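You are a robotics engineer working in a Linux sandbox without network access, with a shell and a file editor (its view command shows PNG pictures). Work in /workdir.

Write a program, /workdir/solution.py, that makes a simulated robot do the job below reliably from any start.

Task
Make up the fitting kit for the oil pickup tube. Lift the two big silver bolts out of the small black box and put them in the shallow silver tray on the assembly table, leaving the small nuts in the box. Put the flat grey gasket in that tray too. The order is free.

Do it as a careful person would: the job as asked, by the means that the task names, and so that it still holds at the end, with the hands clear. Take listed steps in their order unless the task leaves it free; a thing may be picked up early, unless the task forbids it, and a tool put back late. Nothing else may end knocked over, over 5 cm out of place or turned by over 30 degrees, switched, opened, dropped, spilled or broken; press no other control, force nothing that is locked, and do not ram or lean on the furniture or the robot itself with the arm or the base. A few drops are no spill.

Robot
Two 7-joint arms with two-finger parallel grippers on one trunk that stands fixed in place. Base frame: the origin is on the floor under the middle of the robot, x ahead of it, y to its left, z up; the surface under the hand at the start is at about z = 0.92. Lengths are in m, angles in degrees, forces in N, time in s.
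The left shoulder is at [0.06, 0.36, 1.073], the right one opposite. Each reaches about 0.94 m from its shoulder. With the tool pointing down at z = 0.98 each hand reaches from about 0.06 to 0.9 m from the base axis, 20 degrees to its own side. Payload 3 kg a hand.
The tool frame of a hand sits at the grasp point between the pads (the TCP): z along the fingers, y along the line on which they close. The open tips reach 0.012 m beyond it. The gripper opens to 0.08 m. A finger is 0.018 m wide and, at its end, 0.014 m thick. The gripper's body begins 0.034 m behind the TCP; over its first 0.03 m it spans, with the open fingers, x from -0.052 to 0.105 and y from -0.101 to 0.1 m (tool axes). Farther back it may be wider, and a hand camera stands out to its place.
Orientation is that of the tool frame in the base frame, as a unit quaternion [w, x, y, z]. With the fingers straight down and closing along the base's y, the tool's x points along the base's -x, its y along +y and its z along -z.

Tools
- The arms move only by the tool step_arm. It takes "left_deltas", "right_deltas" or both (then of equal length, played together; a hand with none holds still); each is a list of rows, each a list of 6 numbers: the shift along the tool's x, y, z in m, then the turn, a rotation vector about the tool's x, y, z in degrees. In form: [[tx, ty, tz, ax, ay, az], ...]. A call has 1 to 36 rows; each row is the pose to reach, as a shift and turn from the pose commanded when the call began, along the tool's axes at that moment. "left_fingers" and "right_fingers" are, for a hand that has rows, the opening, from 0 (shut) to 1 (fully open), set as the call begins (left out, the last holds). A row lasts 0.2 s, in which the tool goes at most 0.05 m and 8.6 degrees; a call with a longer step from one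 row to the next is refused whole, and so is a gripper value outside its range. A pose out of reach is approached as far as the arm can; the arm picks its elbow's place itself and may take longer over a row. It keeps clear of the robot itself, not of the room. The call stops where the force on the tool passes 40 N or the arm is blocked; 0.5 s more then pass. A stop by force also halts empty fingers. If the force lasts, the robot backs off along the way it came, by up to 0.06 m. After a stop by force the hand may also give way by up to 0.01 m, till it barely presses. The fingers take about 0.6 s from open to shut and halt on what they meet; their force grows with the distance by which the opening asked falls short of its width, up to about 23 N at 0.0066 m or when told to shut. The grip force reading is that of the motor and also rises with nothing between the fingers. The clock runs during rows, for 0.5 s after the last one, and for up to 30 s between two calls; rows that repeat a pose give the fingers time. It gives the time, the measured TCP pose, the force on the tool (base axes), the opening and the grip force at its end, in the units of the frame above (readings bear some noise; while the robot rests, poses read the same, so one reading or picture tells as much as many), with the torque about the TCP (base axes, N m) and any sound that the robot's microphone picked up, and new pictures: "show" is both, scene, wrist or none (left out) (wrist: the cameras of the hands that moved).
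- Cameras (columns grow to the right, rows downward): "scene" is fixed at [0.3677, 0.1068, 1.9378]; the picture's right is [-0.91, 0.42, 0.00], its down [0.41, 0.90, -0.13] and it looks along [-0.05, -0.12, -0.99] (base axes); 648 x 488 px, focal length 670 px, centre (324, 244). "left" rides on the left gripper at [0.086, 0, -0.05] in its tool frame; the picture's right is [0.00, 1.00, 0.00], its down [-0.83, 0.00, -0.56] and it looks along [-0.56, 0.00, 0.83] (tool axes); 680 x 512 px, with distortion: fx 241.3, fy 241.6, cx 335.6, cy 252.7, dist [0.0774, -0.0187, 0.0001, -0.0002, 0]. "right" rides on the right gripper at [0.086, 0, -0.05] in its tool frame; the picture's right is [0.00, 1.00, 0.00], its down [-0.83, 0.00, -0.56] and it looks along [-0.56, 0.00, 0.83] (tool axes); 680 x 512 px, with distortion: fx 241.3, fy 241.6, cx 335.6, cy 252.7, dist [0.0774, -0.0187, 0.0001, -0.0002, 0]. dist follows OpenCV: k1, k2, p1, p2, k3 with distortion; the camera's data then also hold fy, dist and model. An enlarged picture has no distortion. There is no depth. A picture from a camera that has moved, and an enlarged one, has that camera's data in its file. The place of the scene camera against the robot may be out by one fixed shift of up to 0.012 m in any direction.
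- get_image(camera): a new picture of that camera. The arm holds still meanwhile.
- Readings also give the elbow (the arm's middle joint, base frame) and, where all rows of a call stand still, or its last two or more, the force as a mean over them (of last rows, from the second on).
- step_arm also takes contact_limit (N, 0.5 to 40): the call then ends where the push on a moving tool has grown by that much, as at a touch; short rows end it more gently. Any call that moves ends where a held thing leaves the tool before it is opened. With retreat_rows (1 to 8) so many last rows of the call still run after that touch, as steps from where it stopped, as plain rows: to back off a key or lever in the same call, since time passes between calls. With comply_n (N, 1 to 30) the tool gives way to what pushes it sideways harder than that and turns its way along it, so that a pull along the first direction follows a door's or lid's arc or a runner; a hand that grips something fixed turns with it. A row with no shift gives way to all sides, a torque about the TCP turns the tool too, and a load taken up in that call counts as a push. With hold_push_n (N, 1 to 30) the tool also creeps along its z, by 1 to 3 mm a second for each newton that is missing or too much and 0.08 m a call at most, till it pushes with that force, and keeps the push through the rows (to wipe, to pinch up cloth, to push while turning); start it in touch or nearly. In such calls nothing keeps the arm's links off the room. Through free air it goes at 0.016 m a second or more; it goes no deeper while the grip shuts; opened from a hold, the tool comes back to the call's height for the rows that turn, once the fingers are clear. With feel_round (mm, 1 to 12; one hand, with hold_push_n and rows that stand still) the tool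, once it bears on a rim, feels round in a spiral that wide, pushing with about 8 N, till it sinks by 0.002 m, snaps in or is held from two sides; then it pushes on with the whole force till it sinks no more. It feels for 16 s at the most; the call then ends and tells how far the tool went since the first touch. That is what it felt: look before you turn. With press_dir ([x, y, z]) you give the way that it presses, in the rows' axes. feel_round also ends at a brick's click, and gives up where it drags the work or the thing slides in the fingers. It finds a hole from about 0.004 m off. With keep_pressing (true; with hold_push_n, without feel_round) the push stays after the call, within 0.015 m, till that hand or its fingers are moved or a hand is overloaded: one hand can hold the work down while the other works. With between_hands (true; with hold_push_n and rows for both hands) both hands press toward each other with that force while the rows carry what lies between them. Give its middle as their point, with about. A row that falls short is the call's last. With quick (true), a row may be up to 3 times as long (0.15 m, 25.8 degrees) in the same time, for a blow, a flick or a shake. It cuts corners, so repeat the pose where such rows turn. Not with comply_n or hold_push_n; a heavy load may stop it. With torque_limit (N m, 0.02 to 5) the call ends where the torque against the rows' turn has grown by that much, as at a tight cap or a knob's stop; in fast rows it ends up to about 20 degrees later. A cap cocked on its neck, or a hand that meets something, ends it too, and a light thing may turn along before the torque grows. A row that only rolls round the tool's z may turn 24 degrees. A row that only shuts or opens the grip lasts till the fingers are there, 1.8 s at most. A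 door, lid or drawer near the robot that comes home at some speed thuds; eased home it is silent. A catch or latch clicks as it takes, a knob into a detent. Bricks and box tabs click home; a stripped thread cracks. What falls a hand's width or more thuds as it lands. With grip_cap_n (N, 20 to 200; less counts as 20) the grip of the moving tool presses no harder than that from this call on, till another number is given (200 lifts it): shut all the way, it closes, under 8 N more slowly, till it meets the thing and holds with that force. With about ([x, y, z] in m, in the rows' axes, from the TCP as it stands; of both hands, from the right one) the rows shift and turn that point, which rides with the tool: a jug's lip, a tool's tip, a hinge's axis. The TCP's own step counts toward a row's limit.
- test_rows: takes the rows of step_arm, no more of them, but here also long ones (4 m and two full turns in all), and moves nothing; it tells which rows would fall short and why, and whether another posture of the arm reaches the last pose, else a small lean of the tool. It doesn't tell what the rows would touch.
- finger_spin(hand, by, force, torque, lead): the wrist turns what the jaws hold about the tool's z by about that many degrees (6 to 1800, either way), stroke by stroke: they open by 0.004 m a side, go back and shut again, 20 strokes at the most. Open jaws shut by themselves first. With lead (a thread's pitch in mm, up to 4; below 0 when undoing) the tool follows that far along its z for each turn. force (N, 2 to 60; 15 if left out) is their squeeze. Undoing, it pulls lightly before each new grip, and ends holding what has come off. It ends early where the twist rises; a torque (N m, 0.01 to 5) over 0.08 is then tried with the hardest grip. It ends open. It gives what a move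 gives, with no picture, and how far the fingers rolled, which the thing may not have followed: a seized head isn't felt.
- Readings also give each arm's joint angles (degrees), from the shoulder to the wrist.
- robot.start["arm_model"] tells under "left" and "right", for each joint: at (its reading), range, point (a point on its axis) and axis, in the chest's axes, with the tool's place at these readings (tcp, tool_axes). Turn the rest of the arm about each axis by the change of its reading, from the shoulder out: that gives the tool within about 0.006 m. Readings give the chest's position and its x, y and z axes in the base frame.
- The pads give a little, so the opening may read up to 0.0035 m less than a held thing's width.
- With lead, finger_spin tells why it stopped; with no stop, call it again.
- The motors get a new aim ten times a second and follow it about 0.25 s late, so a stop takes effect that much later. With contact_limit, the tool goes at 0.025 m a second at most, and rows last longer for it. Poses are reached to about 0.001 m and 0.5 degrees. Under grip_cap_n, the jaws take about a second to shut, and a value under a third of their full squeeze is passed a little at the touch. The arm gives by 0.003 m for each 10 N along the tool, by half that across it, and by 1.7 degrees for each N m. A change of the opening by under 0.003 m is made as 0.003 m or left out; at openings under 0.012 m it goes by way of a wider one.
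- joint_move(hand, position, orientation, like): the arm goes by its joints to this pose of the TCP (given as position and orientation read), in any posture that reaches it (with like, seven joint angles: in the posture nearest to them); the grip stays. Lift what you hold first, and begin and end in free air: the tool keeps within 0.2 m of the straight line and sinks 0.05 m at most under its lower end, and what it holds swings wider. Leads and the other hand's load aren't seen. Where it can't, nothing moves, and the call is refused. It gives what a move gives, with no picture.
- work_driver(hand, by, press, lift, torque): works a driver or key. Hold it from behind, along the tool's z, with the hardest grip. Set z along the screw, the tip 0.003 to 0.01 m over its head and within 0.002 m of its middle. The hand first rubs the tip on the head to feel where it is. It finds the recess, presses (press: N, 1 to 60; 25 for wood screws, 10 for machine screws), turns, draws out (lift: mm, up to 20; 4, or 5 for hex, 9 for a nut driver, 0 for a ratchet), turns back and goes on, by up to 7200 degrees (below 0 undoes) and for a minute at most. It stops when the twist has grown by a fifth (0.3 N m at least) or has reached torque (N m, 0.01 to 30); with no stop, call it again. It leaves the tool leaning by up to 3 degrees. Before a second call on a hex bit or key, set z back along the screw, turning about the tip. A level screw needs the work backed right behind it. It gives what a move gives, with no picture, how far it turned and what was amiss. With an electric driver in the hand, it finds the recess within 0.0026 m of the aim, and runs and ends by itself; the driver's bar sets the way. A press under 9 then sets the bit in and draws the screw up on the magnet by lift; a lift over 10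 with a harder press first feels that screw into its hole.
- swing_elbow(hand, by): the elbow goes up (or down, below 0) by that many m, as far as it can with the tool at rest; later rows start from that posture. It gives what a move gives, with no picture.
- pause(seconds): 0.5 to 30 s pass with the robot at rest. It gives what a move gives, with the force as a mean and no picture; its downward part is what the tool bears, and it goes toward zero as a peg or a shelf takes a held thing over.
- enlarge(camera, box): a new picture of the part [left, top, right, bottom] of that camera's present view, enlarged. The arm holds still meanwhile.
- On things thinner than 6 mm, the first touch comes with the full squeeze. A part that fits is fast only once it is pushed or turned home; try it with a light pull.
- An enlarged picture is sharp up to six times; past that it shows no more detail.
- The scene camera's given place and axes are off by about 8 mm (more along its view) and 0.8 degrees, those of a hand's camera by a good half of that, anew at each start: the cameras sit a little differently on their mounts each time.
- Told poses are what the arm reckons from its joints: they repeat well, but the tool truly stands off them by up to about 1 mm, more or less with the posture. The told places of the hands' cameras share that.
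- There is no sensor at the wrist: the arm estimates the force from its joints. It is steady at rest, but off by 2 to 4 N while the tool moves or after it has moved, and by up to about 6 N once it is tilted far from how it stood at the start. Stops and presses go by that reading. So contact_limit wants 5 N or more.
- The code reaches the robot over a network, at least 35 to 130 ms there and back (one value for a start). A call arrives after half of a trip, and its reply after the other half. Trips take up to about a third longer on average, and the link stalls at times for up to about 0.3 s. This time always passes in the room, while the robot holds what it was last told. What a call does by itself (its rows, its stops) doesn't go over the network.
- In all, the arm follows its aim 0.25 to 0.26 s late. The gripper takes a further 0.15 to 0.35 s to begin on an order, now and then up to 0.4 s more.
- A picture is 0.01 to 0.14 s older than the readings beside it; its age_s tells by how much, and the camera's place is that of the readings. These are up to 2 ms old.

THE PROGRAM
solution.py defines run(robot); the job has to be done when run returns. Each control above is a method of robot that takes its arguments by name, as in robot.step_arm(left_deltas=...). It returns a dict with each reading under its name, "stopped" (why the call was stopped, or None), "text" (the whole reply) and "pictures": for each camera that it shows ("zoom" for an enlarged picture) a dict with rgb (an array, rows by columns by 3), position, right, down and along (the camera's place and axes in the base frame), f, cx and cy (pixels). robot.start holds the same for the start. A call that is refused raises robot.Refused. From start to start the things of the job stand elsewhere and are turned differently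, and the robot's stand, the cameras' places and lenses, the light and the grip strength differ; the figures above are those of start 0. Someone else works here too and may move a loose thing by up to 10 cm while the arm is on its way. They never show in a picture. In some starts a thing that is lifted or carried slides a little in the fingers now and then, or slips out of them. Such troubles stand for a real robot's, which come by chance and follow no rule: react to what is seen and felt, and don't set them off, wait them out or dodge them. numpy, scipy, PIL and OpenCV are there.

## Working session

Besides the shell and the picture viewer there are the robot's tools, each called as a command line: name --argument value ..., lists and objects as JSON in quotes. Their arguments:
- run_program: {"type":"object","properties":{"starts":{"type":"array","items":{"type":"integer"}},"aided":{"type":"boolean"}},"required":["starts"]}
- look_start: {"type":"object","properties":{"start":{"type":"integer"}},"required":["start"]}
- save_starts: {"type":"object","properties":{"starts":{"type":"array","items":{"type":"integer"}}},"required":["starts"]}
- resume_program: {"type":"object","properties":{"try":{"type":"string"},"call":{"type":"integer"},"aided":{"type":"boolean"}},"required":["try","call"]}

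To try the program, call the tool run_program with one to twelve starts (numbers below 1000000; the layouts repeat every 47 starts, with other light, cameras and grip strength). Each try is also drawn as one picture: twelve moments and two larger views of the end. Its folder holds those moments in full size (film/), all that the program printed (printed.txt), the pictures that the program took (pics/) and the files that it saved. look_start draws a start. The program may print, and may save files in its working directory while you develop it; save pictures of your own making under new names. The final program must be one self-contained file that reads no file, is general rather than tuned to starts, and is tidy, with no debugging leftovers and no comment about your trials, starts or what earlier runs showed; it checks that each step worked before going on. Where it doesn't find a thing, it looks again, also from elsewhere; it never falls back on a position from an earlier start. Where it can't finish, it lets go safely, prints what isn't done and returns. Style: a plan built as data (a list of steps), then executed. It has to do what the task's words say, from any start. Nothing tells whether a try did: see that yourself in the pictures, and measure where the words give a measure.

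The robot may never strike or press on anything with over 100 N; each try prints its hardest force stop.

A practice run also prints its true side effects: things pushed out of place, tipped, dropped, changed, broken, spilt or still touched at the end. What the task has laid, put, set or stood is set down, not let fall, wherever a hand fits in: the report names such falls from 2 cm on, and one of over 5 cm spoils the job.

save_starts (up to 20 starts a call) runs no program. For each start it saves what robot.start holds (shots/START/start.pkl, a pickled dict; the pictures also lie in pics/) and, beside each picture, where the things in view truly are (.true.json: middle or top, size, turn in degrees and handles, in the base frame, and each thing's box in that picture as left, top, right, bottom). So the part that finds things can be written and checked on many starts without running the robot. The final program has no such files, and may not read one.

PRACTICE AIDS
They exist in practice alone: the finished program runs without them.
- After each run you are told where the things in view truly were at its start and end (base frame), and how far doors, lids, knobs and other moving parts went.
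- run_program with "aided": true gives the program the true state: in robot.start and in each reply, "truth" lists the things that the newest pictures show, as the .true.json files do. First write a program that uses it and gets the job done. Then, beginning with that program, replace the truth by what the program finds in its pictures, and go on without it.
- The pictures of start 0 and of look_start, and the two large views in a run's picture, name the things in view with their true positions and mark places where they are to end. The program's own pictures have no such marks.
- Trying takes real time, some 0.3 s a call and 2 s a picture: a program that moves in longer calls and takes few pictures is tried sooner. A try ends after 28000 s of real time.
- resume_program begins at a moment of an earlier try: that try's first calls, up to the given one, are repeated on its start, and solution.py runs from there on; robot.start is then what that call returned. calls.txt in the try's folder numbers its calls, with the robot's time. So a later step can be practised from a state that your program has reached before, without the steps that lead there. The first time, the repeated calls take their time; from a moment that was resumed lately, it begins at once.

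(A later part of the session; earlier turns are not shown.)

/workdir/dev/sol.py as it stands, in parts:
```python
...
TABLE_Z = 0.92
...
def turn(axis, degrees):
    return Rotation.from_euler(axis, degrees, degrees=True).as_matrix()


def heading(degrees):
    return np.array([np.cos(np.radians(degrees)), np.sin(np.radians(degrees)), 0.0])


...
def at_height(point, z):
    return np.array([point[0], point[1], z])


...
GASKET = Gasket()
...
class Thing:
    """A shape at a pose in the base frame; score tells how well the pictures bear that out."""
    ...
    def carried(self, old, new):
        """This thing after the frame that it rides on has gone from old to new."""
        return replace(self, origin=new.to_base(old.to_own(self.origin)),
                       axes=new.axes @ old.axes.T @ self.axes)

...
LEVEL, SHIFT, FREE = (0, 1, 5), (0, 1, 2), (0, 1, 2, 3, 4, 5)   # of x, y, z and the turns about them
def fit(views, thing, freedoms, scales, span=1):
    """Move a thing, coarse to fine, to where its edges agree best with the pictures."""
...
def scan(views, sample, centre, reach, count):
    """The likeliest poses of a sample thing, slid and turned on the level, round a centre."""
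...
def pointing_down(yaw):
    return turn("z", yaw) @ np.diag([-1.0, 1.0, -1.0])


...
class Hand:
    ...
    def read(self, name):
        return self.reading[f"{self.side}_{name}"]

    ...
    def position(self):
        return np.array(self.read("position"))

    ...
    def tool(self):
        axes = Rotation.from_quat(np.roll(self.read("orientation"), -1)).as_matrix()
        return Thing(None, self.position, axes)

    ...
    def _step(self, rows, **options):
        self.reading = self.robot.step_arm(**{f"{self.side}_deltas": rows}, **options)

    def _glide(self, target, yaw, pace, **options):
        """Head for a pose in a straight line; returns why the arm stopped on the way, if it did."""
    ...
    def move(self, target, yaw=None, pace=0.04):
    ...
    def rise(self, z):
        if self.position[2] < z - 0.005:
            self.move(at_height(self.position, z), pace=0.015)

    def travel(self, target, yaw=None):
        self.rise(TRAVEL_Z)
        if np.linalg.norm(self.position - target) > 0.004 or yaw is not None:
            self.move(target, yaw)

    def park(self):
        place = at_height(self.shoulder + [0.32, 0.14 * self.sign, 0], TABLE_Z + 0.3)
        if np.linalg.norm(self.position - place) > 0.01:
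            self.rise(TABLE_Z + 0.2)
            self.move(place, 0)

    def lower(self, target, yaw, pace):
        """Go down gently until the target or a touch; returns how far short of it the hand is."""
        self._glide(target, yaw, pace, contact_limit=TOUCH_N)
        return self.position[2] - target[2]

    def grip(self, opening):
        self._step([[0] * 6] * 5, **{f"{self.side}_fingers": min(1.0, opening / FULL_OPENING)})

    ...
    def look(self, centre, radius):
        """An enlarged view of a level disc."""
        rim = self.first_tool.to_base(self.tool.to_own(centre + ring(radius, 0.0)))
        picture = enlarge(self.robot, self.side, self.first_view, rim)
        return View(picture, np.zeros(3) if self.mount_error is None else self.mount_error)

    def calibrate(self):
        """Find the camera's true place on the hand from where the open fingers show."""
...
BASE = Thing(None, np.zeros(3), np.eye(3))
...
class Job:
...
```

```bash
cd /workdir/runs; head -90 005_start0/log.txt | cut -c1-210; echo; grep -B6 PRINT 005_start5/log.txt | cut -c1-170
```

```text
1 PIC 0 right B[0.315,0.03,0.947]/-90/0 B[0.365,-0.03,0.947]/-90/0 G[0.578,-0.2,0.921]/119/0 T[0.436,0.183,0.935]/46/0 X[0.34,0.0,0.947]/-90/0
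   > mount_error pic0 [ 0.5699 -0.1848  1.1959]  0.080 = [[ 0.0034  0.0017 -0.0022] 0.622]  (1.4s)
2 PIC 1 left B[0.315,0.03,0.947]/-90/0 B[0.365,-0.03,0.947]/-90/0 G[0.578,-0.2,0.921]/119/0 T[0.436,0.183,0.935]/46/0 X[0.34,0.0,0.947]/-90/0
   > mount_error pic1 [0.4711 0.2639 1.2438]  0.080 = [[-0.0019  0.0007  0.0009] 0.634]  (1.4s)
3 5.5 r 10  [0.3791, -0.4998, 1.2193] j7 -12.7 F [1.3, -0.8, -1.0] w 0.0802 0.0 
4 8.2 l 7  [0.3804, 0.4998, 1.2196] j7 -14.5 F [-1.3, 0.7, 1.6] w 0.0802 0.1 
5 PIC 2 scene B[0.315,0.03,0.947]/-90/0 B[0.365,-0.03,0.947]/-90/0 G[0.578,-0.2,0.921]/119/0 T[0.436,0.183,0.935]/46/0
   > candidates  box [pic2] [0.55 0.   0.92] [0.35 0.42] = [[0.3285,-0.0025,0.92]/90/0:0.51 [0.434,0.1825,0.92]/47/0:0.35 [0.663,0.1075,0.92]/175/0:0.23 [0.2785,-0.16,0.92]/91/0:0.22]  (0.7s)
6 12.1 r 13  [0.3229, -0.0089, 1.089] j7 -6.5 F [-0.8, -2.4, -2.3] w 0.0802 0.1 
7 PIC 3 right B[0.315,0.03,0.947]/-90/0 B[0.365,-0.03,0.947]/-90/0 G[0.578,-0.2,0.921]/119/0 T[0.436,0.183,0.935]/46/0 X[0.34,0.0,0.947]/-90/0
   > candidates  box [pic3] [ 0.3285 -0.0025  0.92  ] 0.070 = [[0.3405,-0.0,0.92]/90/0:0.47 [0.291,-0.0345,0.92]/90/0:0.09]  (0.4s)
   > inspect  box [ 0.3285 -0.0025  0.92  ] = [0.3405,-0.0,0.92]/90/0:0.47  (7.7s)
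8 13.7 r 3  [0.3244, -0.0103, 1.1196] j7 -6.7 F [0.8, -1.3, -3.8] w 0.0802 0.1 
9 17.0 r 13  [0.3791, -0.5002, 1.217] j7 -12.4 F [0.7, 0.5, -1.0] w 0.0802 0.1 
10 PIC 4 scene B[0.315,0.03,0.947]/-90/0 B[0.365,-0.03,0.947]/-90/0 G[0.578,-0.2,0.921]/119/0 T[0.436,0.183,0.935]/46/0
   > candidates  tray [pic4] [0.55 0.   0.92] [0.35 0.42] = [[0.417,0.1665,0.92]/46/0:0.46 [0.2695,-0.1535,0.92]/90/0:0.22 [0.692,-0.15,0.92]/89/0:0.19]  (0.9s)
11 22.6 r 17  [0.407, 0.1517, 1.0923] j7 3.8 F [0.0, -0.6, -1.6] w 0.0802 0.1 
12 PIC 5 right B[0.315,0.03,0.947]/-90/0 B[0.365,-0.03,0.947]/-90/0 G[0.578,-0.2,0.921]/119/0 T[0.436,0.183,0.935]/46/0 X[0.34,0.0,0.947]/-90/0
   > candidates  tray [pic5] [0.417  0.1665 0.92  ] 0.070 = [[0.435,0.178,0.92]/46/0:0.44 [0.3935,0.117,0.92]/172/0:0.11]  (0.8s)
   > inspect  tray [0.417  0.1665 0.92  ] = [0.435,0.178,0.92]/46/0:0.44  (14.2s)
13 24.7 r 2  [0.4065, 0.153, 1.1187] j7 3.8 F [1.2, -1.9, -0.3] w 0.0802 0.0 
14 28.7 r 17  [0.3828, -0.5002, 1.2197] j7 -12.9 F [0.8, -0.2, -0.9] w 0.0802 0.1 
15 PIC 6 scene B[0.315,0.03,0.947]/-90/0 B[0.365,-0.03,0.947]/-90/0 G[0.578,-0.2,0.921]/119/0 T[0.436,0.183,0.935]/46/0
   > candidates  gasket [pic6] [0.55 0.   0.92] [0.35 0.42] = [[0.5668,-0.1998,0.92]/119/0:0.78 [0.7705,-0.1183,0.92]/88/0:0.32 [0.7712,-0.0217,0.92]/88/0:0.32]  (0.7s)
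16 32.1 r 10  [0.6005, -0.1909, 1.0881] j7 0.5 F [0.0, -1.0, -1.9] w 0.0802 0.0 
17 PIC 7 right B[0.315,0.03,0.947]/-90/0 B[0.365,-0.03,0.947]/-90/0 G[0.578,-0.2,0.921]/119/0 T[0.436,0.183,0.935]/46/0
   > candidates  gasket [pic7] [ 0.5668 -0.1998  0.92  ] 0.070 = [[0.5787,-0.2002,0.92]/119/0:0.74 [0.5224,-0.2289,0.92]/180/0:0.14 [0.5147,-0.2604,0.92]/0/0:0.11]  (0.4s)
   > inspect  gasket [ 0.5668 -0.1998  0.92  ] = [0.5787,-0.2002,0.92]/119/0:0.74  (7.9s)
   > grasp_stance  gasket right = [ 0.5787 -0.2002  0.9322] yaw -61 open 0.052 merit 0.0128  (0.0s)
18 35.0 r 10  [0.5789, -0.2002, 1.0304] j7 78.5 F [1.4, 0.0, -0.1] w 0.0802 0.0 
19 37.1 r 5  [0.5789, -0.2002, 1.0305] j7 78.5 F [1.4, 0.2, -0.4] w 0.0521 0.0 
20 38.4 r 3  [0.5783, -0.2, 0.9993] j7 78.5 F [-0.3, -1.7, -1.8] w 0.0521 0.1 
21 PIC 8 right B[0.315,0.03,0.947]/-90/0 B[0.365,-0.03,0.947]/-90/0 G[0.578,-0.2,0.921]/119/0 T[0.436,0.183,0.935]/46/0 X[0.34,0.0,0.947]/-90/0
   > confirm  gasket pic8 = True [0.5776,-0.2006,0.92]/119/0:0.80 (0.1s)
22 39.5 r 2  [0.5782, -0.2006, 0.9953] j7 78.5 F [0.2, -1.7, -1.3] w 0.0521 0.1 
23 42.5 r 12 c [0.5773, -0.2003, 0.9362] j7 78.6 F [0.5, -0.7, -0.6] w 0.0521 0.0 
24 44.3 r 6 c [0.5778, -0.2004, 0.9325] j7 78.7 F [0.3, -0.3, -0.2] w 0.0521 0.1 stopped in row 6 (right hand): the force on the tool changed by as much as was asked; the commanded pose now lies on the row's li
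25 46.2 r 5  [0.5778, -0.2002, 0.9333] j7 78.6 F [-0.1, -0.4, 1.0] w 0.0369 8.9 
   > drop_stance  gasket right = [0.4347 0.178  0.9362] yaw -10 open 0.047 merit 0.0099  (0.6s)
26 47.5 r 3  [0.5773, -0.2001, 0.9542] j7 78.6 F [0.1, 0.1, -2.1] w 0.0331 0.0 stopped in row 2 (right hand): the held thing left the tool; the commanded pose is now the measured one
PRINT put the gasket in the tray: the gasket slipped out of the fingers
27 49.3 r 6  [0.5776, -0.2008, 1.0304] j7 78.5 F [0.3, -0.3, -0.4] w 0.0331 0.1 
28 51.8 r 10  [0.6099, -0.1897, 1.0897] j7 0.0 F [-1.7, -1.0, -1.4] w 0.0331 0.1 
29 PIC 9 right B[0.315,0.03,0.947]/-90/0 B[0.365,-0.03,0.947]/-90/0 G[0.58,-0.199,0.921]/119/0 T[0.436,0.183,0.935]/46/0
   > candidates  gasket [pic9] [ 0.5775 -0.2003  0.9409] 0.070 = [[0.5803,-0.1996,0.92]/119/0:0.76 [0.6328,-0.2251,0.92]/9/0:0.17 [0.5225,-0.2605,0.92]/-1/0:0.11 [0.5754,-0.1341,0.92]/70/0:0.10]  (0.3s)
   > inspect  gasket [ 0.5775 -0.2003  0.9409] = [0.5803,-0.1996,0.92]/119/0:0.76  (12.1s)
   > grasp_stance  gasket right = [ 0.5803 -0.1996  0.9322] yaw -61 open 0.052 merit 0.0128  (0.0s)
30 54.7 r 10  [0.5803, -0.1995, 1.0299] j7 78.8 F [1.4, -0.9, 0.1] w 0.0331 0.1 
31 56.6 r 5  [0.5803, -0.1996, 1.0299] j7 78.7 F [1.5, -0.9, -0.1] w 0.0521 0.0 
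32 57.8 r 3  [0.5801, -0.1993, 0.9993] j7 79.2 F [-0.5, -1.6, -0.4] w 0.0521 0.0 
33 PIC 10 right B[0.315,0.03,0.947]/-90/0 B[0.365,-0.03,0.947]/-90/0 G[0.58,-0.199,0.921]/119/0 T[0.436,0.183,0.935]/46/0 X[0.34,0.0,0.947]/-90/0
   > confirm  gasket pic10 = True [0.5794,-0.1996,0.92]/119/0:0.81 (0.2s)
34 58.9 r 2  [0.5796, -0.1998, 0.9947] j7 78.5 F [-1.3, -1.3, 0.0] w 0.0521 0.1 
35 61.8 r 12 c [0.579, -0.1995, 0.9366] j7 78.7 F [-0.1, -1.9, 0.4] w 0.0521 0.0 
36 63.8 r 6 c [0.5793, -0.1993, 0.9326] j7 79.0 F [0.1, -1.5, 0.2] w 0.0521 0.0 stopped in row 6 (right hand): the force on the tool changed by as much as was asked; the commanded pose now lies on the row's lin
37 65.7 r 5  [0.5795, -0.1996, 0.933] j7 78.6 F [0.7, -1.5, 1.2] w 0.0369 9.2 
   > drop_stance  gasket right = [0.4351 0.178  0.9362] yaw 0 open 0.047 merit 0.0101  (0.6s)
38 67.1 r 3  [0.5788, -0.1994, 0.955] j7 78.4 F [0.2, -1.2, -2.2] w 0.0331 0.0 stopped in row 2 (right hand): the held thing left the tool; the commanded pose is now the measured one
PRINT put the gasket in the tray: the gasket slipped out of the fingers
39 68.8 r 6  [0.5789, -0.1999, 1.0301] j7 78.2 F [-0.6, -0.5, -2.7] w 0.0331 0.1 
40 71.3 r 10  [0.6106, -0.1891, 1.0906] j7 -0.2 F [0.5, -1.1, -0.9] w 0.0331 0.0 
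41 PIC 11 right B[0.315,0.03,0.947]/-90/0 B[0.365,-0.03,0.947]/-90/0 G[0.582,-0.198,0.921]/119/0 T[0.436,0.183,0.935]/46/0
   > candidates  gasket [pic11] [ 0.5788 -0.1993  0.942 ] 0.070 = [[0.5816,-0.1983,0.92]/119/0:0.74 [0.6341,-0.2291,0.92]/0/0:0.18 [0.549,-0.2035,0.92]/117/0:0.15]  (0.3s)
   > inspect  gasket [ 0.5788 -0.1993  0.942 ] = [0.5816,-0.1983,0.92]/119/0:0.74  (11.3s)
   > grasp_stance  gasket right = [ 0.5816 -0.1983  0.9322] yaw -61 open 0.052 merit 0.0128  (0.0s)
42 74.3 r 10  [0.582, -0.1984, 1.0296] j7 79.1 F [0.9, -0.5, 0.7] w 0.0331 0.1 
43 76.2 r 5  [0.5821, -0.1985, 1.0297] j7 79.0 F [1.0, -0.5, 0.4] w 0.0521 0.1 
44 77.3 r 3  [0.5815, -0.1984, 0.9993] j7 79.1 F [0.5, 0.1, 0.0] w 0.0521 0.1 
45 PIC 12 right B[0.315,0.03,0.947]/-90/0 B[0.365,-0.03,0.947]/-90/0 G[0.582,-0.198,0.921]/119/0 T[0.436,0.183,0.935]/46/0 X[0.34,0.0,0.947]/-90/0
   > confirm  gasket pic12 = True [0.5812,-0.1987,0.92]/119/0:0.82 (0.1s)
46 78.5 r 2  [0.5812, -0.1984, 0.9942] j7 78.6 F [0.5, 0.3, -0.1] w 0.0521 0.0 
47 81.4 r 12 c [0.5804, -0.1989, 0.9366] j7 78.8 F [0.1, -0.8, 1.3] w 0.0521 0.1 
48 83.3 r 6 c [0.581, -0.1985, 0.9324] j7 78.8 F [0.1, -0.3, 1.4] w 0.0521 0.1 stopped in row 6 (right hand): the force on the tool changed by as much as was asked; the commanded pose now lies on the row's line
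49 85.2 r 5  [0.5809, -0.1986, 0.9324] j7 79.3 F [0.4, -0.5, 1.2] w 0.0369 9.0 
   > drop_stance  gasket right = [0.4348 0.178  0.9362] yaw -10 open 0.047 merit 0.0100  (0.8s)
50 87.0 r 3  [0.5809, -0.1984, 0.9741] j7 79.2 F [0.4, 0.6, -2.4] w 0.0369 9.1 
51 88.3 r 17  [0.5417, -0.0983, 0.9737] j7 77.6 F [0.2, -2.7, -1.9] w 0.0331 0.0 stopped in row 5 (right hand): the held thing left the tool; the commanded pose is now the measured one
PRINT put the gasket in the tray: the gasket slipped out of the fingers
PRINT Not done: put the gasket in the tray
52 89.8 r 4  [0.5414, -0.0988, 1.0298] j7 76.9 F [-0.7, -2.2, -2.7] w 0.0331 0.0 
53 93.0 r 13  [0.3356, -0.0064, 1.0911] j7 -4.3 F [1.1, 0.1, -2.3] w 0.0331 0.1 
54 PIC 13 right B[0.315,0.03,0.947]/-90/0 B[0.365,-0.03,0.947]/-90/0 G[0.518,-0.141,0.921]/127/180 T[0.436,0.183,0.935]/46/0 X[0.34,0.0,0.947]/-90/0
   > candidates  box [pic13] [ 0.3405 -0.      0.92  ] 0.070 = [[0.34,-0.0,0.92]/90/0:0.46]  (0.4s)
   > inspect  box [ 0.3405 -0.      0.92  ] = [0.34,-0.0,0.92]/90/0:0.46  (12.9s)
55 94.4 r 2  [0.3912, 0.0088, 1.0597] j7 -5.9 F [-0.2, -0.8, 0.2] w 0.0331 0.1 
56 PIC 14 right B[0.315,0.03,0.947]/-90/0 B[0.365,-0.03,0.947]/-90/0 G[0.518,-0.141,0.921]/127/180 T[0.436,0.183,0.935]/46/0 X[0.34,0.0,0.947]/-90/0
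57 95.4 r 2  [0.3361, 0.0526, 1.06] j7 2.3 F [0.0, -0.4, -0.1] w 0.0331 0.0 
58 PIC 15 right B[0.315,0.03,0.947]/-90/0 B[0.365,-0.03,0.947]/-90/0 G[0.518,-0.141,0.921]/127/180 T[0.436,0.183,0.935]/46/0 X[0.34,0.0,0.947]/-90/0
   > candidates  first bolt [pic14 pic15] [ 0.34 -0.    0.92] 0.075 = [[0.3654,-0.0296,0.948]/28/0:0.59 [0.3154,0.0304,0.948]/-2/0:0.56 [0.4088,0.0482,0.9295]/84/99:0.17 [0.3724,0.0328,0.948]/0/0:0.17]  (1.5s)
   > inspect  first bolt [ 0.34 -0.    0.92] = [0.3654,-0.0296,0.948]/28/0:0.59  (10.6s)

22 41.5 r 2  [0.6789, -0.1191, 0.9953] j7 77.2 F [-0.5, -0.8, -0.4] w 0.0521 0.0 
23 44.5 r 12 c [0.6788, -0.1201, 0.9356] j7 77.0 F [-0.3, -2.3, 0.4] w 0.0521 0.1 
24 46.5 r 5 c [0.6794, -0.1193, 0.9329] j7 77.1 F [0.5, -0.5, -0.4] w 0.0521 0.1 stopped in row 5 (right hand): the force on the tool changed by as much as was asked; the
25 48.3 r 5  [0.6795, -0.1192, 0.9333] j7 77.1 F [0.1, -0.8, 1.4] w 0.0365 19.9 
   > drop_stance  gasket right = [ 0.543  -0.065   0.9362] yaw -54 open 0.046 merit 0.0119  (0.6s)
26 50.0 r 3  [0.6786, -0.1195, 0.953] j7 77.5 F [0.4, 0.4, -0.2] w 0.0319 0.1 stopped in row 2 (right hand): the held thing left the tool; the commanded pose is now the m
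PRINT put the gasket in the tray: the gasket slipped out of the fingers
--
34 62.2 r 2  [0.6826, -0.1166, 0.9947] j7 78.2 F [-0.2, -0.2, 0.1] w 0.0521 0.0 
35 65.2 r 12 c [0.6832, -0.1165, 0.937] j7 77.5 F [0.7, -3.2, 1.3] w 0.0521 0.1 
36 67.4 r 6 c [0.6835, -0.1164, 0.9328] j7 77.5 F [1.4, -1.1, -0.1] w 0.0521 0.0 stopped in row 6 (right hand): the force on the tool changed by as much as was asked; the
37 69.4 r 5  [0.6836, -0.1163, 0.9338] j7 77.7 F [1.7, -2.5, 1.4] w 0.0365 19.6 
   > drop_stance  gasket right = [ 0.543  -0.065   0.9362] yaw -54 open 0.046 merit 0.0119  (0.7s)
38 71.1 r 3  [0.6833, -0.117, 0.9503] j7 77.5 F [0.9, -1.5, -0.9] w 0.0319 0.1 stopped in row 2 (right hand): the held thing left the tool; the commanded pose is now the 
PRINT put the gasket in the tray: the gasket slipped out of the fingers
--
46 83.1 r 2  [0.6861, -0.1144, 0.9946] j7 78.1 F [-0.1, -1.3, -0.5] w 0.0521 0.1 
47 86.1 r 12 c [0.6867, -0.1157, 0.9361] j7 77.7 F [-1.1, -1.6, -1.5] w 0.0521 0.0 
48 88.0 r 6 c [0.6872, -0.115, 0.9328] j7 77.2 F [-0.5, -1.5, 1.1] w 0.0521 0.0 stopped in row 6 (right hand): the force on the tool changed by as much as was asked; the 
49 89.8 r 5  [0.6872, -0.1148, 0.9336] j7 77.3 F [-0.1, -1.4, 3.0] w 0.0365 20.1 
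   > drop_stance  gasket right = [ 0.5431 -0.0652  0.9362] yaw -54 open 0.046 merit 0.0119  (0.7s)
50 91.3 r 3  [0.687, -0.115, 0.9528] j7 77.3 F [-0.1, -1.6, -1.0] w 0.0319 0.1 stopped in row 2 (right hand): the held thing left the tool; the commanded pose is now the 
PRINT put the gasket in the tray: the gasket slipped out of the fingers
PRINT Not done: put the gasket in the tray
```

```bash
cd /workdir; cat > solution.py <<'E'
import sys; sys.path.insert(0,'/workdir/dev')
from sol import *
def run(robot):
    f=open('log.txt','w')
    def log(*a): print(*a,file=f,flush=True)
    job=Job(robot);h=job.hand;h.calibrate();job.hands[1].park()
    g=[t for t in robot.start['truth'] if t['name']=='flange gasket'][0]
    th=Thing(GASKET,at_height(g['centre'],TABLE_Z),turn('z',g['yaw']))
    def st(): return f"z {h.position[2]} Fz {h.read('ft_force')[2]} w {h.read('grip_width')} f {h.read('finger_force')} tilt {np.round(np.degrees(h.tool.axes[2,:2]),2)} {(h.reading['stopped'] or '')[30:60]}"
    for mode,push,ask in [('pos',0,0.034),('pos',0.0015,0.034),('pos',0.003,0.034),('push',6,0.034),('pos',0.002,0.0),('wall',0.002,0.0),('wall',0,0.0),('pos',0.002,0.036)]:
        yaw=(th.yaw+70)%180-70
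        off=heading(yaw+90)*0.01575*(mode=='wall'); op=0.016 if mode=='wall' else 0.052
        h.travel(at_height(th.origin,1.02),yaw);h.grip(op)
        th=scan([h.look(th.origin,0.09)],Thing(GASKET,at_height(th.origin,TABLE_Z),np.eye(3)),th.origin,0.06,3)[0]
        yaw=(th.yaw+70)%180-70;p=th.origin+off
        h.move(at_height(p,0.945),yaw,0.02)
        h.lower(at_height(p,0.928),yaw,0.002);log('==',mode,push,ask,round(th.score,2));log('touch',st())
        if mode=='push': h._step([[0]*6]*8,right_fingers=ask/0.08,hold_push_n=push)
        else:
            if push: h._step([[0,0,push,0,0,0]]*2);log('press',st())
            h.grip(ask)
        log('grip',st())
        held=th.carried(h.tool,BASE)
        h._glide(at_height(p,0.94),yaw,0.003);log('lift',st())
        if h.read('finger_force')>2:
            v=h.look(h.position,0.06);t=fit([v],held.carried(BASE,h.tool),FREE,[0.001,0.0005,0.0002,0.0001]);t=t.carried(h.tool,BASE)
            log('in hand',np.round(t.origin,4),np.round(np.degrees(t.axes[:2,2]),1),round(t.score,2))
        for q in ([0,0,0.96],[0,0.08,0.96],[0,0.0,0.96]):
            s=h._glide(at_height(p,0)+q,yaw,0.02)
            if s:break
        log('carried',st())
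        h.lower(at_height(p,0.928),yaw,0.003);h.grip(op);h.rise(1.0)
E
```

```text
(no output)
```

run_program --starts '[0,3]' --aided true

```text
start 0: the program ran to its end; ended at 177 s after 122 calls; force stops 1, the hardest at 40 N; side effects: none; picture: runs/006_start0/film.png
truly, at the start (base frame, m): flange bolt middle [0.365, -0.03, 0.947], turned -90.0 degrees; parts tray middle [0.436, 0.183, 0.935], turned 46.0 degrees; flange bolt middle [0.315, 0.03, 0.947], turned -90.0 degrees; flange gasket middle [0.578, -0.2, 0.921], turned 119.0 degrees; nut middle [0.305, -0.035, 0.928], turned -90.0 degrees; nut middle [0.375, 0.035, 0.928], turned -90.0 degrees; nut middle [0.34, 0.0, 0.928], turned -90.0 degrees; empty plastic bag middle [0.656, 0.012, 0.925], its own corners [[0.611, 0.058, 0.938], [0.587, 0.03, 0.923], [0.696, -0.044, 0.92], [0.725, -0.006, 0.922]], 71% lying open; oil pickup tube middle [0.795, -0.073, 0.938], turned -90.0 degrees; parts tray middle [0.34, 0.0, 0.947], turned -90.0 degrees; sponge middle [0.535, 0.5, 0.936]; long flange bolt middle [0.878, -0.149, 0.945], turned -56.0 degrees; long flange bolt middle [0.879, -0.133, 0.945], turned -67.0 degrees; long flange bolt middle [0.88, -0.117, 0.945], turned -81.0 degrees; long flange bolt middle [0.879, -0.102, 0.945], turned -76.0 degrees; dead blow mallet middle [0.734, 0.433, 0.951], turned -89.0 degrees
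truly, at the end (base frame, m): flange bolt middle [0.365, -0.03, 0.947], turned -90.0 degrees; parts tray middle [0.436, 0.183, 0.935], turned 46.0 degrees; flange bolt middle [0.315, 0.03, 0.947], turned -90.0 degrees; flange gasket middle [0.606, -0.188, 0.921], turned 116.0 degrees; nut middle [0.305, -0.035, 0.928], turned -90.0 degrees; nut middle [0.375, 0.035, 0.928], turned -90.0 degrees; nut middle [0.34, 0.0, 0.928], turned -90.0 degrees; empty plastic bag middle [0.656, 0.012, 0.925], its own corners [[0.611, 0.058, 0.938], [0.587, 0.03, 0.923], [0.696, -0.044, 0.92], [0.725, -0.006, 0.922]], 71% lying open; oil pickup tube middle [0.795, -0.073, 0.938], turned -90.0 degrees; long flange bolt middle [0.878, -0.149, 0.945], turned -56.0 degrees; long flange bolt middle [0.879, -0.133, 0.945], turned -67.0 degrees; long flange bolt middle [0.88, -0.117, 0.945], turned -81.0 degrees; long flange bolt middle [0.879, -0.102, 0.945], turned -76.0 degrees; long flange bolt middle [0.881, -0.084, 0.945], turned -37.0 degrees; long flange bolt middle [0.897, -0.121, 0.945], turned -47.0 degrees; long flange bolt middle [0.898, -0.104, 0.945], turned -32.0 degrees

start 3: the program ran to its end; ended at 179 s after 122 calls; force stops 1, the hardest at 40 N; side effects: none; picture: runs/006_start3/film.png
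truly, at the start (base frame, m): flange bolt middle [0.415, -0.03, 0.947], turned -90.0 degrees; parts tray middle [0.538, 0.204, 0.935], turned -34.0 degrees; flange bolt middle [0.365, 0.03, 0.947], turned -90.0 degrees; flange gasket middle [0.586, -0.103, 0.921], turned -10.0 degrees; nut middle [0.355, -0.035, 0.928], turned -90.0 degrees; nut middle [0.425, 0.035, 0.928], turned -90.0 degrees; nut middle [0.39, 0.0, 0.928], turned -90.0 degrees; parts tray middle [0.39, 0.0, 0.947], turned -90.0 degrees; empty plastic bag middle [0.706, 0.012, 0.925], its own corners [[0.661, 0.058, 0.938], [0.637, 0.03, 0.923], [0.746, -0.044, 0.92], [0.775, -0.006, 0.922]], 71% lying open; sponge middle [0.585, 0.5, 0.936]; oil pickup tube middle [0.845, -0.073, 0.938], turned -90.0 degrees; seal bag middle [0.731, 0.094, 0.923], turned -90.0 degrees; dead blow mallet middle [0.784, 0.433, 0.951], turned -89.0 degrees
truly, at the end (base frame, m): flange bolt middle [0.415, -0.03, 0.947], turned -90.0 degrees; parts tray middle [0.538, 0.204, 0.935], turned -34.0 degrees; flange bolt middle [0.365, 0.03, 0.947], turned -90.0 degrees; flange gasket middle [0.582, -0.125, 0.921], turned -15.0 degrees; nut middle [0.355, -0.035, 0.928], turned -90.0 degrees; nut middle [0.425, 0.035, 0.928], turned -90.0 degrees; nut middle [0.39, 0.0, 0.928], turned -90.0 degrees; empty plastic bag middle [0.706, 0.012, 0.925], its own corners [[0.661, 0.058, 0.938], [0.637, 0.03, 0.923], [0.746, -0.044, 0.92], [0.775, -0.006, 0.922]], 71% lying open; parts tray middle [0.39, 0.0, 0.947], turned -90.0 degrees; oil pickup tube middle [0.845, -0.073, 0.938], turned -90.0 degrees; seal bag middle [0.731, 0.094, 0.923], turned -90.0 degrees; sponge middle [0.585, 0.5, 0.936]; long flange bolt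 middle [0.928, -0.149, 0.945], turned -56.0 degrees; long flange bolt middle [0.929, -0.133, 0.945], turned -67.0 degrees; long flange bolt middle [0.93, -0.117, 0.945], turned -81.0 degrees; long flange bolt middle [0.929, -0.102, 0.945], turned -76.0 degrees
```

```bash
cd /workdir/runs; cat 006_start0/log.txt 006_start3/log.txt
```

```text
== pos 0 0.034 0.76
touch z 0.9326 Fz 0.2 w 0.0521 f 0.2 tilt [-0.1   0.06]  the force on the tool changed
grip z 0.9331 Fz -0.1 w 0.0369 f 8.5 tilt [-0.14  0.22] 
lift z 0.9383 Fz -2.0 w 0.0331 f 0.2 tilt [-0.14  0.22]  the held thing left the tool;
carried z 0.9604 Fz -1.9 w 0.0331 f 0.0 tilt [0.02 0.26] 
== pos 0.0015 0.034 0.76
touch z 0.9327 Fz -0.2 w 0.0521 f 0.0 tilt [0.06 0.1 ]  the force on the tool changed
press z 0.9327 Fz 4.3 w 0.0521 f 0.1 tilt [0. 0.] 
grip z 0.9324 Fz 4.5 w 0.0369 f 9.3 tilt [0. 0.] 
lift z 0.9389 Fz -2.5 w 0.0369 f 9.0 tilt [0. 0.] 
in hand [ 0.0007 -0.0005  0.011 ] [-1.3 -0.7] 0.45
carried z 0.9601 Fz -2.1 w 0.0369 f 9.0 tilt [-0.34 -0.33] 
== pos 0.003 0.034 0.74
touch z 0.9326 Fz 1.5 w 0.0521 f 0.1 tilt [0. 0.]  the force on the tool changed
press z 0.9326 Fz 6.9 w 0.0521 f 0.1 tilt [0. 0.] 
grip z 0.9327 Fz 0.3 w 0.0372 f 7.5 tilt [0. 0.]  the force on the tool passed 
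lift z 0.9399 Fz -2.8 w 0.038 f 0.1 tilt [0.06 0.1 ] 
carried z 0.9603 Fz -1.4 w 0.038 f 0.2 tilt [0.06 0.1 ] 
== push 6 0.034 0.75
touch z 0.9325 Fz -1.3 w 0.0521 f 0.0 tilt [ 0.04 -0.16]  the force on the tool changed
grip z 0.9325 Fz 5.9 w 0.0369 f 9.0 tilt [0. 0.] 
lift z 0.935 Fz -2.7 w 0.0331 f 0.0 tilt [0. 0.]  the held thing left the tool;
carried z 0.9603 Fz -0.1 w 0.0331 f 0.0 tilt [ 0.1  -0.06] 
== pos 0.002 0.0 0.8
touch z 0.9324 Fz 0.0 w 0.0521 f 0.1 tilt [0. 0.]  the force on the tool changed
press z 0.9324 Fz 3.4 w 0.0521 f 0.1 tilt [0. 0.] 
grip z 0.9339 Fz 5.8 w 0.0 f 18.5 tilt [-0.11  0.47] 
lift z 0.9362 Fz -1.5 w 0.0 f 18.5 tilt [-0.03 -0.26] 
in hand [-0.002  -0.0038  0.0174] [ 4.4 -2. ] 0.18
carried z 0.9604 Fz -1.8 w 0.0 f 18.6 tilt [0.28 0.23] 
== wall 0.002 0.0 0.78
touch z 0.934 Fz 0.9 w 0.0156 f 0.0 tilt [-0.16 -0.04]  the force on the tool changed
press z 0.9339 Fz 3.9 w 0.0156 f 0.0 tilt [-0.16 -0.04] 
grip z 0.934 Fz 4.1 w 0.0 f 18.1 tilt [-0.19  0.12] 
lift z 0.9377 Fz -2.4 w 0.0 f 17.9 tilt [-0.16 -0.04] 
in hand [-0.0024 -0.0195  0.0177] [ 5.7 -1.4] 0.16
carried z 0.9608 Fz 0.8 w 0.0 f 18.0 tilt [-0.1   0.06] 
== wall 0 0.0 0.77
touch z 0.9341 Fz -0.6 w 0.016 f 0.1 tilt [-0.16 -0.04]  the force on the tool changed
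grip z 0.9342 Fz -1.4 w 0.0 f 18.5 tilt [-0.26  0.02] 
lift z 0.9396 Fz -3.6 w 0.0 f 18.3 tilt [0.47 0.11] 
in hand [-0.0003 -0.0201  0.0177] [7.3 0.4] 0.16
carried z 0.9602 Fz -2.2 w 0.0 f 17.8 tilt [0.22 0.13] 
== pos 0.002 0.036 0.78
touch z 0.9326 Fz 0.2 w 0.0521 f 0.0 tilt [-0.16 -0.04]  the force on the tool changed
press z 0.9326 Fz 3.4 w 0.0517 f 0.1 tilt [-0.16 -0.04] 
grip z 0.9326 Fz 4.2 w 0.0372 f 3.8 tilt [0. 0.] 
lift z 0.9375 Fz -2.5 w 0.0357 f 0.0 tilt [0. 0.]  the held thing left the tool;
carried z 0.9597 Fz -1.3 w 0.0357 f 0.1 tilt [0.14 0.45] 
== pos 0 0.034 0.8
touch z 0.9332 Fz 2.1 w 0.052 f 0.1 tilt [-0.11  0.01]  the force on the tool changed
grip z 0.9336 Fz 3.2 w 0.037 f 8.9 tilt [-0.12 -0.1 ] 
lift z 0.938 Fz -0.8 w 0.034 f 0.2 tilt [-0.11  0.01]  the held thing left the tool;
carried z 0.9595 Fz 0.4 w 0.034 f 0.1 tilt [ 0.34 -0.03] 
== pos 0.0015 0.034 0.82
touch z 0.9334 Fz 1.3 w 0.052 f 0.0 tilt [0. 0.]  the force on the tool changed
press z 0.9334 Fz 3.6 w 0.052 f 0.1 tilt [-0.11  0.01] 
grip z 0.9348 Fz 4.2 w 0.0413 f 0.0 tilt [-0.12 -0.1 ]  the force on the tool passed 
lift z 0.9382 Fz 0.5 w 0.0414 f 0.0 tilt [-0.12 -0.1 ] 
carried z 0.9598 Fz -0.6 w 0.0414 f 0.1 tilt [0.13 0.22] 
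== pos 0.003 0.034 0.8
touch z 0.9333 Fz 1.8 w 0.0524 f 0.0 tilt [ 0.23 -0.02]  the force on the tool changed
press z 0.9333 Fz 7.8 w 0.0525 f 0.7 tilt [0. 0.] 
grip z 0.9333 Fz 6.5 w 0.037 f 8.0 tilt [-0.11  0.01] 
lift z 0.9368 Fz -0.6 w 0.034 f 0.1 tilt [ 0.11 -0.01]  the held thing left the tool;
carried z 0.9607 Fz 0.4 w 0.034 f 0.0 tilt [0.12 0.1 ] 
== push 6 0.034 0.82
touch z 0.9335 Fz 0.4 w 0.052 f 0.0 tilt [0. 0.]  the force on the tool changed
grip z 0.9335 Fz 5.6 w 0.037 f 9.4 tilt [-0.11  0.01] 
lift z 0.9358 Fz -0.2 w 0.034 f 0.1 tilt [-0.11  0.01]  the held thing left the tool;
carried z 0.9595 Fz 0.1 w 0.034 f 0.0 tilt [ 0.34 -0.03] 
== pos 0.002 0.0 0.81
touch z 0.9334 Fz 2.2 w 0.052 f 0.1 tilt [-0.46  0.05]  the force on the tool changed
press z 0.9334 Fz 5.3 w 0.052 f 0.2 tilt [-0.47 -0.06] 
grip z 0.9333 Fz 5.4 w 0.0364 f 28.9 tilt [-0.47 -0.06] 
lift z 0.9367 Fz -0.9 w 0.0 f 22.7 tilt [-0.14 -0.21]  the held thing left the tool;
in hand [-0.0001 -0.0043  0.0158] [ 1.4 -0.1] 0.42
carried z 0.9597 Fz 0.3 w 0.0 f 22.5 tilt [-0.11  0.01] 
== wall 0.002 0.0 0.82
touch z 0.9349 Fz 2.0 w 0.0165 f 0.6 tilt [-0.01 -0.11]  the force on the tool changed
press z 0.9348 Fz 5.0 w 0.0166 f 0.5 tilt [-0.13 -0.1 ] 
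grip z 0.9349 Fz 5.1 w 0.0 f 22.6 tilt [-0.11  0.01] 
lift z 0.9377 Fz -1.0 w 0.0 f 22.6 tilt [-0.01 -0.11] 
in hand [ 0.0004 -0.0136  0.0165] [ 0.1 -2.6] 0.42
carried z 0.9607 Fz 0.8 w 0.0 f 22.7 tilt [0.17 0.44] 
== wall 0 0.0 0.81
touch z 0.9349 Fz 1.9 w 0.0161 f 0.0 tilt [0.01 0.11]  the force on the tool changed
grip z 0.935 Fz 0.9 w 0.0 f 22.4 tilt [0.01 0.11] 
lift z 0.94 Fz -2.6 w 0.0 f 22.5 tilt [0. 0.] 
in hand [ 0.0002 -0.0149  0.0196] [-0.2  0.3] 0.47
carried z 0.9603 Fz -0.3 w 0.0 f 22.1 tilt [-0.09  0.24] 
== pos 0.002 0.036 0.82
touch z 0.9332 Fz 1.8 w 0.052 f 0.0 tilt [-0.11  0.01]  the force on the tool changed
press z 0.9331 Fz 5.7 w 0.052 f 0.5 tilt [-0.11  0.01] 
grip z 0.9331 Fz 5.6 w 0.0374 f 4.0 tilt [-0.11  0.01] 
lift z 0.9382 Fz -0.7 w 0.0374 f 3.9 tilt [-0.23  0.03] 
in hand [-0.0005 -0.0006  0.0131] [ 0.2 -0.3] 0.56
carried z 0.9601 Fz -0.7 w 0.0374 f 3.9 tilt [-0.11  0.01] 
```

```bash
cd /workdir; cat > solution.py <<'E'
import sys; sys.path.insert(0,'/workdir/dev')
import sol
from sol import *
def run(robot):
    f=open('log.txt','w')
    def log(*a): print(*a,file=f,flush=True)
    job=Job(robot);h=job.hand;h.calibrate();job.hands[1].park()
    g=[t for t in robot.start['truth'] if t['name']=='flange gasket'][0]
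    th=Thing(GASKET,at_height(g['centre'],TABLE_Z),turn('z',g['yaw']))
    def st(): return f"z {h.position[2]} Fz {h.read('ft_force')[2]} w {h.read('grip_width')} f {h.read('finger_force')} {(h.reading['stopped'] or '')[44:60]}"
    for pitch,push,ask in [(6,0.001,0.034),(10,0.001,0.034),(10,0,0.034),(-10,0.001,0.034),(15,0.001,0.034),(25,0.001,0.034),(10,0.001,0.0),(10,0.001,0.036),(15,0.001,0.0),(15,0,0.035)]:
        sol.pointing_down=lambda yaw: pointing_down(yaw)@turn('y',pitch)
        yaw=(th.yaw+70)%180-70
        op=0.052
        h.travel(at_height(th.origin,1.02),yaw);h.grip(op)
        th=scan([h.look(th.origin,0.09)],Thing(GASKET,at_height(th.origin,TABLE_Z),np.eye(3)),th.origin,0.06,3)[0]
        yaw=(th.yaw+70)%180-70;p=th.origin-sol.pointing_down(yaw)@[-0.006*np.sign(pitch),0,0.011]
        h.move(at_height(p,0.945),yaw,0.02)
        h.lower(at_height(p,0.928),yaw,0.002);log('==',pitch,push,ask,round(th.score,2),'touch',h.position[2])
        if push: h._step([[*(np.array([0,0,-push])@h.tool.axes),0,0,0]]*2)
        h.grip(ask)
        log('grip',st())
        held=th.carried(h.tool,BASE)
        for q in ([0,0,0.96],[0,0.1,0.96],[0,0.0,0.96]):
            s=h._glide(at_height(p,0)+q,yaw,0.025)
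            if s:break
        log('carried',st())
        if h.read('finger_force')>2 and not s:
            v=h.look(h.position,0.06);t=fit([v],held.carried(BASE,h.tool),FREE,[0.002,0.001,0.0005,0.0002,0.0001]);t=t.carried(h.tool,BASE)
            log('in hand',np.round(t.origin,4),np.round(np.degrees(t.axes[:2,2]),1),round(t.score,2))
        h.lower(at_height(p,0.928),yaw,0.003);h.grip(op);h.rise(1.0)
E
```

```text
(no output)
```

run_program --starts '[2,3]' --aided true

```text
start 2: the program crashed; ended at 62 s after 42 calls; force stops 0; side effects: none; picture: runs/007_start2/film.png
truly, at the start (base frame, m): flange bolt middle [0.415, -0.03, 0.947], turned -90.0 degrees; parts tray middle [0.445, 0.185, 0.935], turned -139.0 degrees; flange bolt middle [0.365, 0.03, 0.947], turned -90.0 degrees; flange gasket middle [0.576, -0.112, 0.921], turned -5.0 degrees; nut middle [0.355, -0.035, 0.928], turned -90.0 degrees; nut middle [0.425, 0.035, 0.928], turned -90.0 degrees; nut middle [0.39, 0.0, 0.928], turned -90.0 degrees; empty plastic bag middle [0.706, 0.012, 0.925], its own corners [[0.661, 0.058, 0.938], [0.637, 0.03, 0.923], [0.746, -0.044, 0.92], [0.775, -0.006, 0.922]], 71% lying open; oil pickup tube middle [0.845, -0.073, 0.938], turned -90.0 degrees; sponge middle [0.585, 0.5, 0.936]; dead blow mallet middle [0.784, 0.433, 0.951], turned -89.0 degrees; parts tray middle [0.39, 0.0, 0.947], turned -90.0 degrees; seal bag middle [0.731, 0.094, 0.923], turned -90.0 degrees; long flange bolt middle [0.929, -0.133, 0.945], turned -67.0 degrees; long flange bolt middle [0.928, -0.149, 0.945], turned -56.0 degrees; long flange bolt middle [0.93, -0.117, 0.945], turned -81.0 degrees
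truly, at the end (base frame, m): flange bolt middle [0.415, -0.03, 0.947], turned -90.0 degrees; parts tray middle [0.445, 0.185, 0.935], turned -139.0 degrees; flange bolt middle [0.365, 0.03, 0.947], turned -90.0 degrees; flange gasket middle [0.575, -0.114, 0.921], turned -5.0 degrees; nut middle [0.355, -0.035, 0.928], turned -90.0 degrees; nut middle [0.425, 0.035, 0.928], turned -90.0 degrees; nut middle [0.39, 0.0, 0.928], turned -90.0 degrees; empty plastic bag middle [0.706, 0.012, 0.925], its own corners [[0.661, 0.058, 0.938], [0.637, 0.03, 0.923], [0.746, -0.044, 0.92], [0.775, -0.006, 0.922]], 71% lying open; parts tray middle [0.39, 0.0, 0.947], turned -90.0 degrees; seal bag middle [0.731, 0.094, 0.923], turned -90.0 degrees; oil pickup tube middle [0.845, -0.073, 0.938], turned -90.0 degrees; sponge middle [0.585, 0.5, 0.936]; long flange bolt middle [0.929, -0.133, 0.945], turned -67.0 degrees; long flange bolt middle [0.929, -0.102, 0.945], turned -76.0 degrees; long flange bolt middle [0.93, -0.117, 0.945], turned -81.0 degrees; long flange bolt middle [0.928, -0.149, 0.945], turned -56.0 degrees
Traceback (most recent call last):
  File "solution.py", line 15, in run
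    h.travel(at_height(th.origin,1.02),yaw);h.grip(op)
    ~~~~~~~~^^^^^^^^^^^^^^^^^^^^^^^^^^^^^^^
  File "/workdir/dev/sol.py", line 464, in travel
    self.rise(TRAVEL_Z)
    ~~~~~~~~~^^^^^^^^^^
  File "/workdir/dev/sol.py", line 461, in rise
    self.move(at_height(self.position, z), pace=0.015)
    ~~~~~~~~~^^^^^^^^^^^^^^^^^^^^^^^^^^^^^^^^^^^^^^^^^
  File "/workdir/dev/sol.py", line 451, in move
    stopped = self._glide(target, yaw, pace)
  File "/workdir/dev/sol.py", line 443, in _glide
    self._step(np.outer(np.arange(1, rows + 1) / rows, delta).tolist(), **options)
    ~~~~~~~~~~^^^^^^^^^^^^^^^^^^^^^^^^^^^^^^^^^^^^^^^^^^^^^^^^^^^^^^^^^^^^^^^^^^^^
  File "/workdir/dev/sol.py", line 430, in _step
    self.reading = self.robot.step_arm(**{f"{self.side}_deltas": rows}, **options)
                   ~~~~~~~~~~~~~~~~~~~^^^^^^^^^^^^^^^^^^^^^^^^^^^^^^^^^^^^^^^^^^^^
Refused: row 1 steps farther than a row can; nothing moved

start 3: the program ran to its end; ended at 195 s after 133 calls; force stops 0; side effects: none; picture: runs/007_start3/film.png
truly, at the start (base frame, m): flange bolt middle [0.415, -0.03, 0.947], turned -90.0 degrees; parts tray middle [0.538, 0.204, 0.935], turned -34.0 degrees; flange bolt middle [0.365, 0.03, 0.947], turned -90.0 degrees; flange gasket middle [0.586, -0.103, 0.921], turned -10.0 degrees; nut middle [0.355, -0.035, 0.928], turned -90.0 degrees; nut middle [0.425, 0.035, 0.928], turned -90.0 degrees; nut middle [0.39, 0.0, 0.928], turned -90.0 degrees; parts tray middle [0.39, 0.0, 0.947], turned -90.0 degrees; empty plastic bag middle [0.706, 0.012, 0.925], its own corners [[0.661, 0.058, 0.938], [0.637, 0.03, 0.923], [0.746, -0.044, 0.92], [0.775, -0.006, 0.922]], 71% lying open; sponge middle [0.585, 0.5, 0.936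]; oil pickup tube middle [0.845, -0.073, 0.938], turned -90.0 degrees; seal bag middle [0.731, 0.094, 0.923], turned -90.0 degrees; dead blow mallet middle [0.784, 0.433, 0.951], turned -89.0 degrees
truly, at the end (base frame, m): flange bolt middle [0.415, -0.03, 0.947], turned -90.0 degrees; parts tray middle [0.538, 0.204, 0.935], turned -34.0 degrees; flange bolt middle [0.365, 0.03, 0.947], turned -90.0 degrees; flange gasket middle [0.575, -0.165, 0.921], turned -11.0 degrees; nut middle [0.355, -0.035, 0.928], turned -90.0 degrees; nut middle [0.425, 0.035, 0.928], turned -90.0 degrees; nut middle [0.39, 0.0, 0.928], turned -90.0 degrees; empty plastic bag middle [0.706, 0.012, 0.925], its own corners [[0.661, 0.058, 0.938], [0.637, 0.03, 0.923], [0.746, -0.044, 0.92], [0.775, -0.006, 0.922]], 71% lying open; parts tray middle [0.39, 0.0, 0.947], turned -90.0 degrees; oil pickup tube middle [0.845, -0.073, 0.938], turned -90.0 degrees; seal bag middle [0.731, 0.094, 0.923], turned -90.0 degrees; sponge middle [0.585, 0.5, 0.936]; long flange bolt middle [0.928, -0.149, 0.945], turned -56.0 degrees; long flange bolt middle [0.929, -0.133, 0.945], turned -67.0 degrees; long flange bolt middle [0.93, -0.117, 0.945], turned -81.0 degrees; fuel injector middle [0.575, 0.73, 0.995], turned -90.0 degrees
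```

```bash
cd /workdir/runs; cat 007_start2/log.txt 007_start3/log.txt
```

```text
== 6 0.001 0.034 0.74 touch 0.9332
grip z 0.9332 Fz 1.3 w 0.0369 f 11.2 
carried z 0.9603 Fz -1.7 w 0.0369 f 10.9 
in hand [-0.0063 -0.0005  0.0129] [ 6.3 -0.3] 0.73
== 10 0.001 0.034 0.76 touch 0.9334
grip z 0.9335 Fz 2.3 w 0.0369 f 11.2 
carried z 0.9568 Fz -0.6 w 0.033 f 0.1 g left the tool;
== 10 0 0.034 0.74 touch 0.9337
grip z 0.9349 Fz 2.6 w 0.034 f 0.0 
carried z 0.9599 Fz 0.2 w 0.034 f 0.1 
== 6 0.001 0.034 0.81 touch 0.9341
grip z 0.9354 Fz 6.2 w 0.0339 f 0.1 
carried z 0.9596 Fz 0.4 w 0.0339 f 0.0 
== 10 0.001 0.034 0.78 touch 0.9346
grip z 0.9357 Fz 5.2 w 0.0339 f 0.1 
carried z 0.9603 Fz 0.0 w 0.0339 f 0.1 
== 10 0 0.034 0.79 touch 0.9347
grip z 0.935 Fz 2.3 w 0.0369 f 8.6 
carried z 0.9564 Fz -1.5 w 0.0339 f 0.2 g left the tool;
== -10 0.001 0.034 0.76 touch 0.9347
grip z 0.9347 Fz 6.0 w 0.037 f 9.3 
carried z 0.9582 Fz 0.0 w 0.0338 f 0.1 g left the tool;
== 15 0.001 0.034 0.78 touch 0.9353
grip z 0.9353 Fz 3.9 w 0.0369 f 8.7 
carried z 0.958 Fz -0.7 w 0.0339 f 0.0 g left the tool;
== 25 0.001 0.034 0.75 touch 0.9357
grip z 0.937 Fz 5.1 w 0.034 f 0.5 
carried z 0.9596 Fz -1.5 w 0.0339 f 0.1 
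== 10 0.001 0.0 0.79 touch 0.9345
grip z 0.9358 Fz 6.7 w 0.0 f 21.6 
carried z 0.9608 Fz -0.5 w 0.0 f 21.4 
in hand [-0.0011 -0.0029  0.0154] [-0.9 -8.7] 0.11
== 10 0.001 0.036 0.78 touch 0.9347
grip z 0.9345 Fz 2.7 w 0.0374 f 3.6 
carried z 0.956 Fz -1.7 w 0.0362 f 0.1 g left the tool;
== 15 0.001 0.0 0.75 touch 0.9352
grip z 0.9364 Fz 5.5 w 0.0 f 19.7 
carried z 0.9596 Fz 0.3 w 0.0 f 19.9 
in hand [-0.0093 -0.001   0.0057] [  1.7 -14.2] 0.13
== 15 0 0.035 0.79 touch 0.935
grip z 0.9364 Fz 2.4 w 0.0347 f 0.5 
carried z 0.9596 Fz -0.8 w 0.0347 f 0.1 
```

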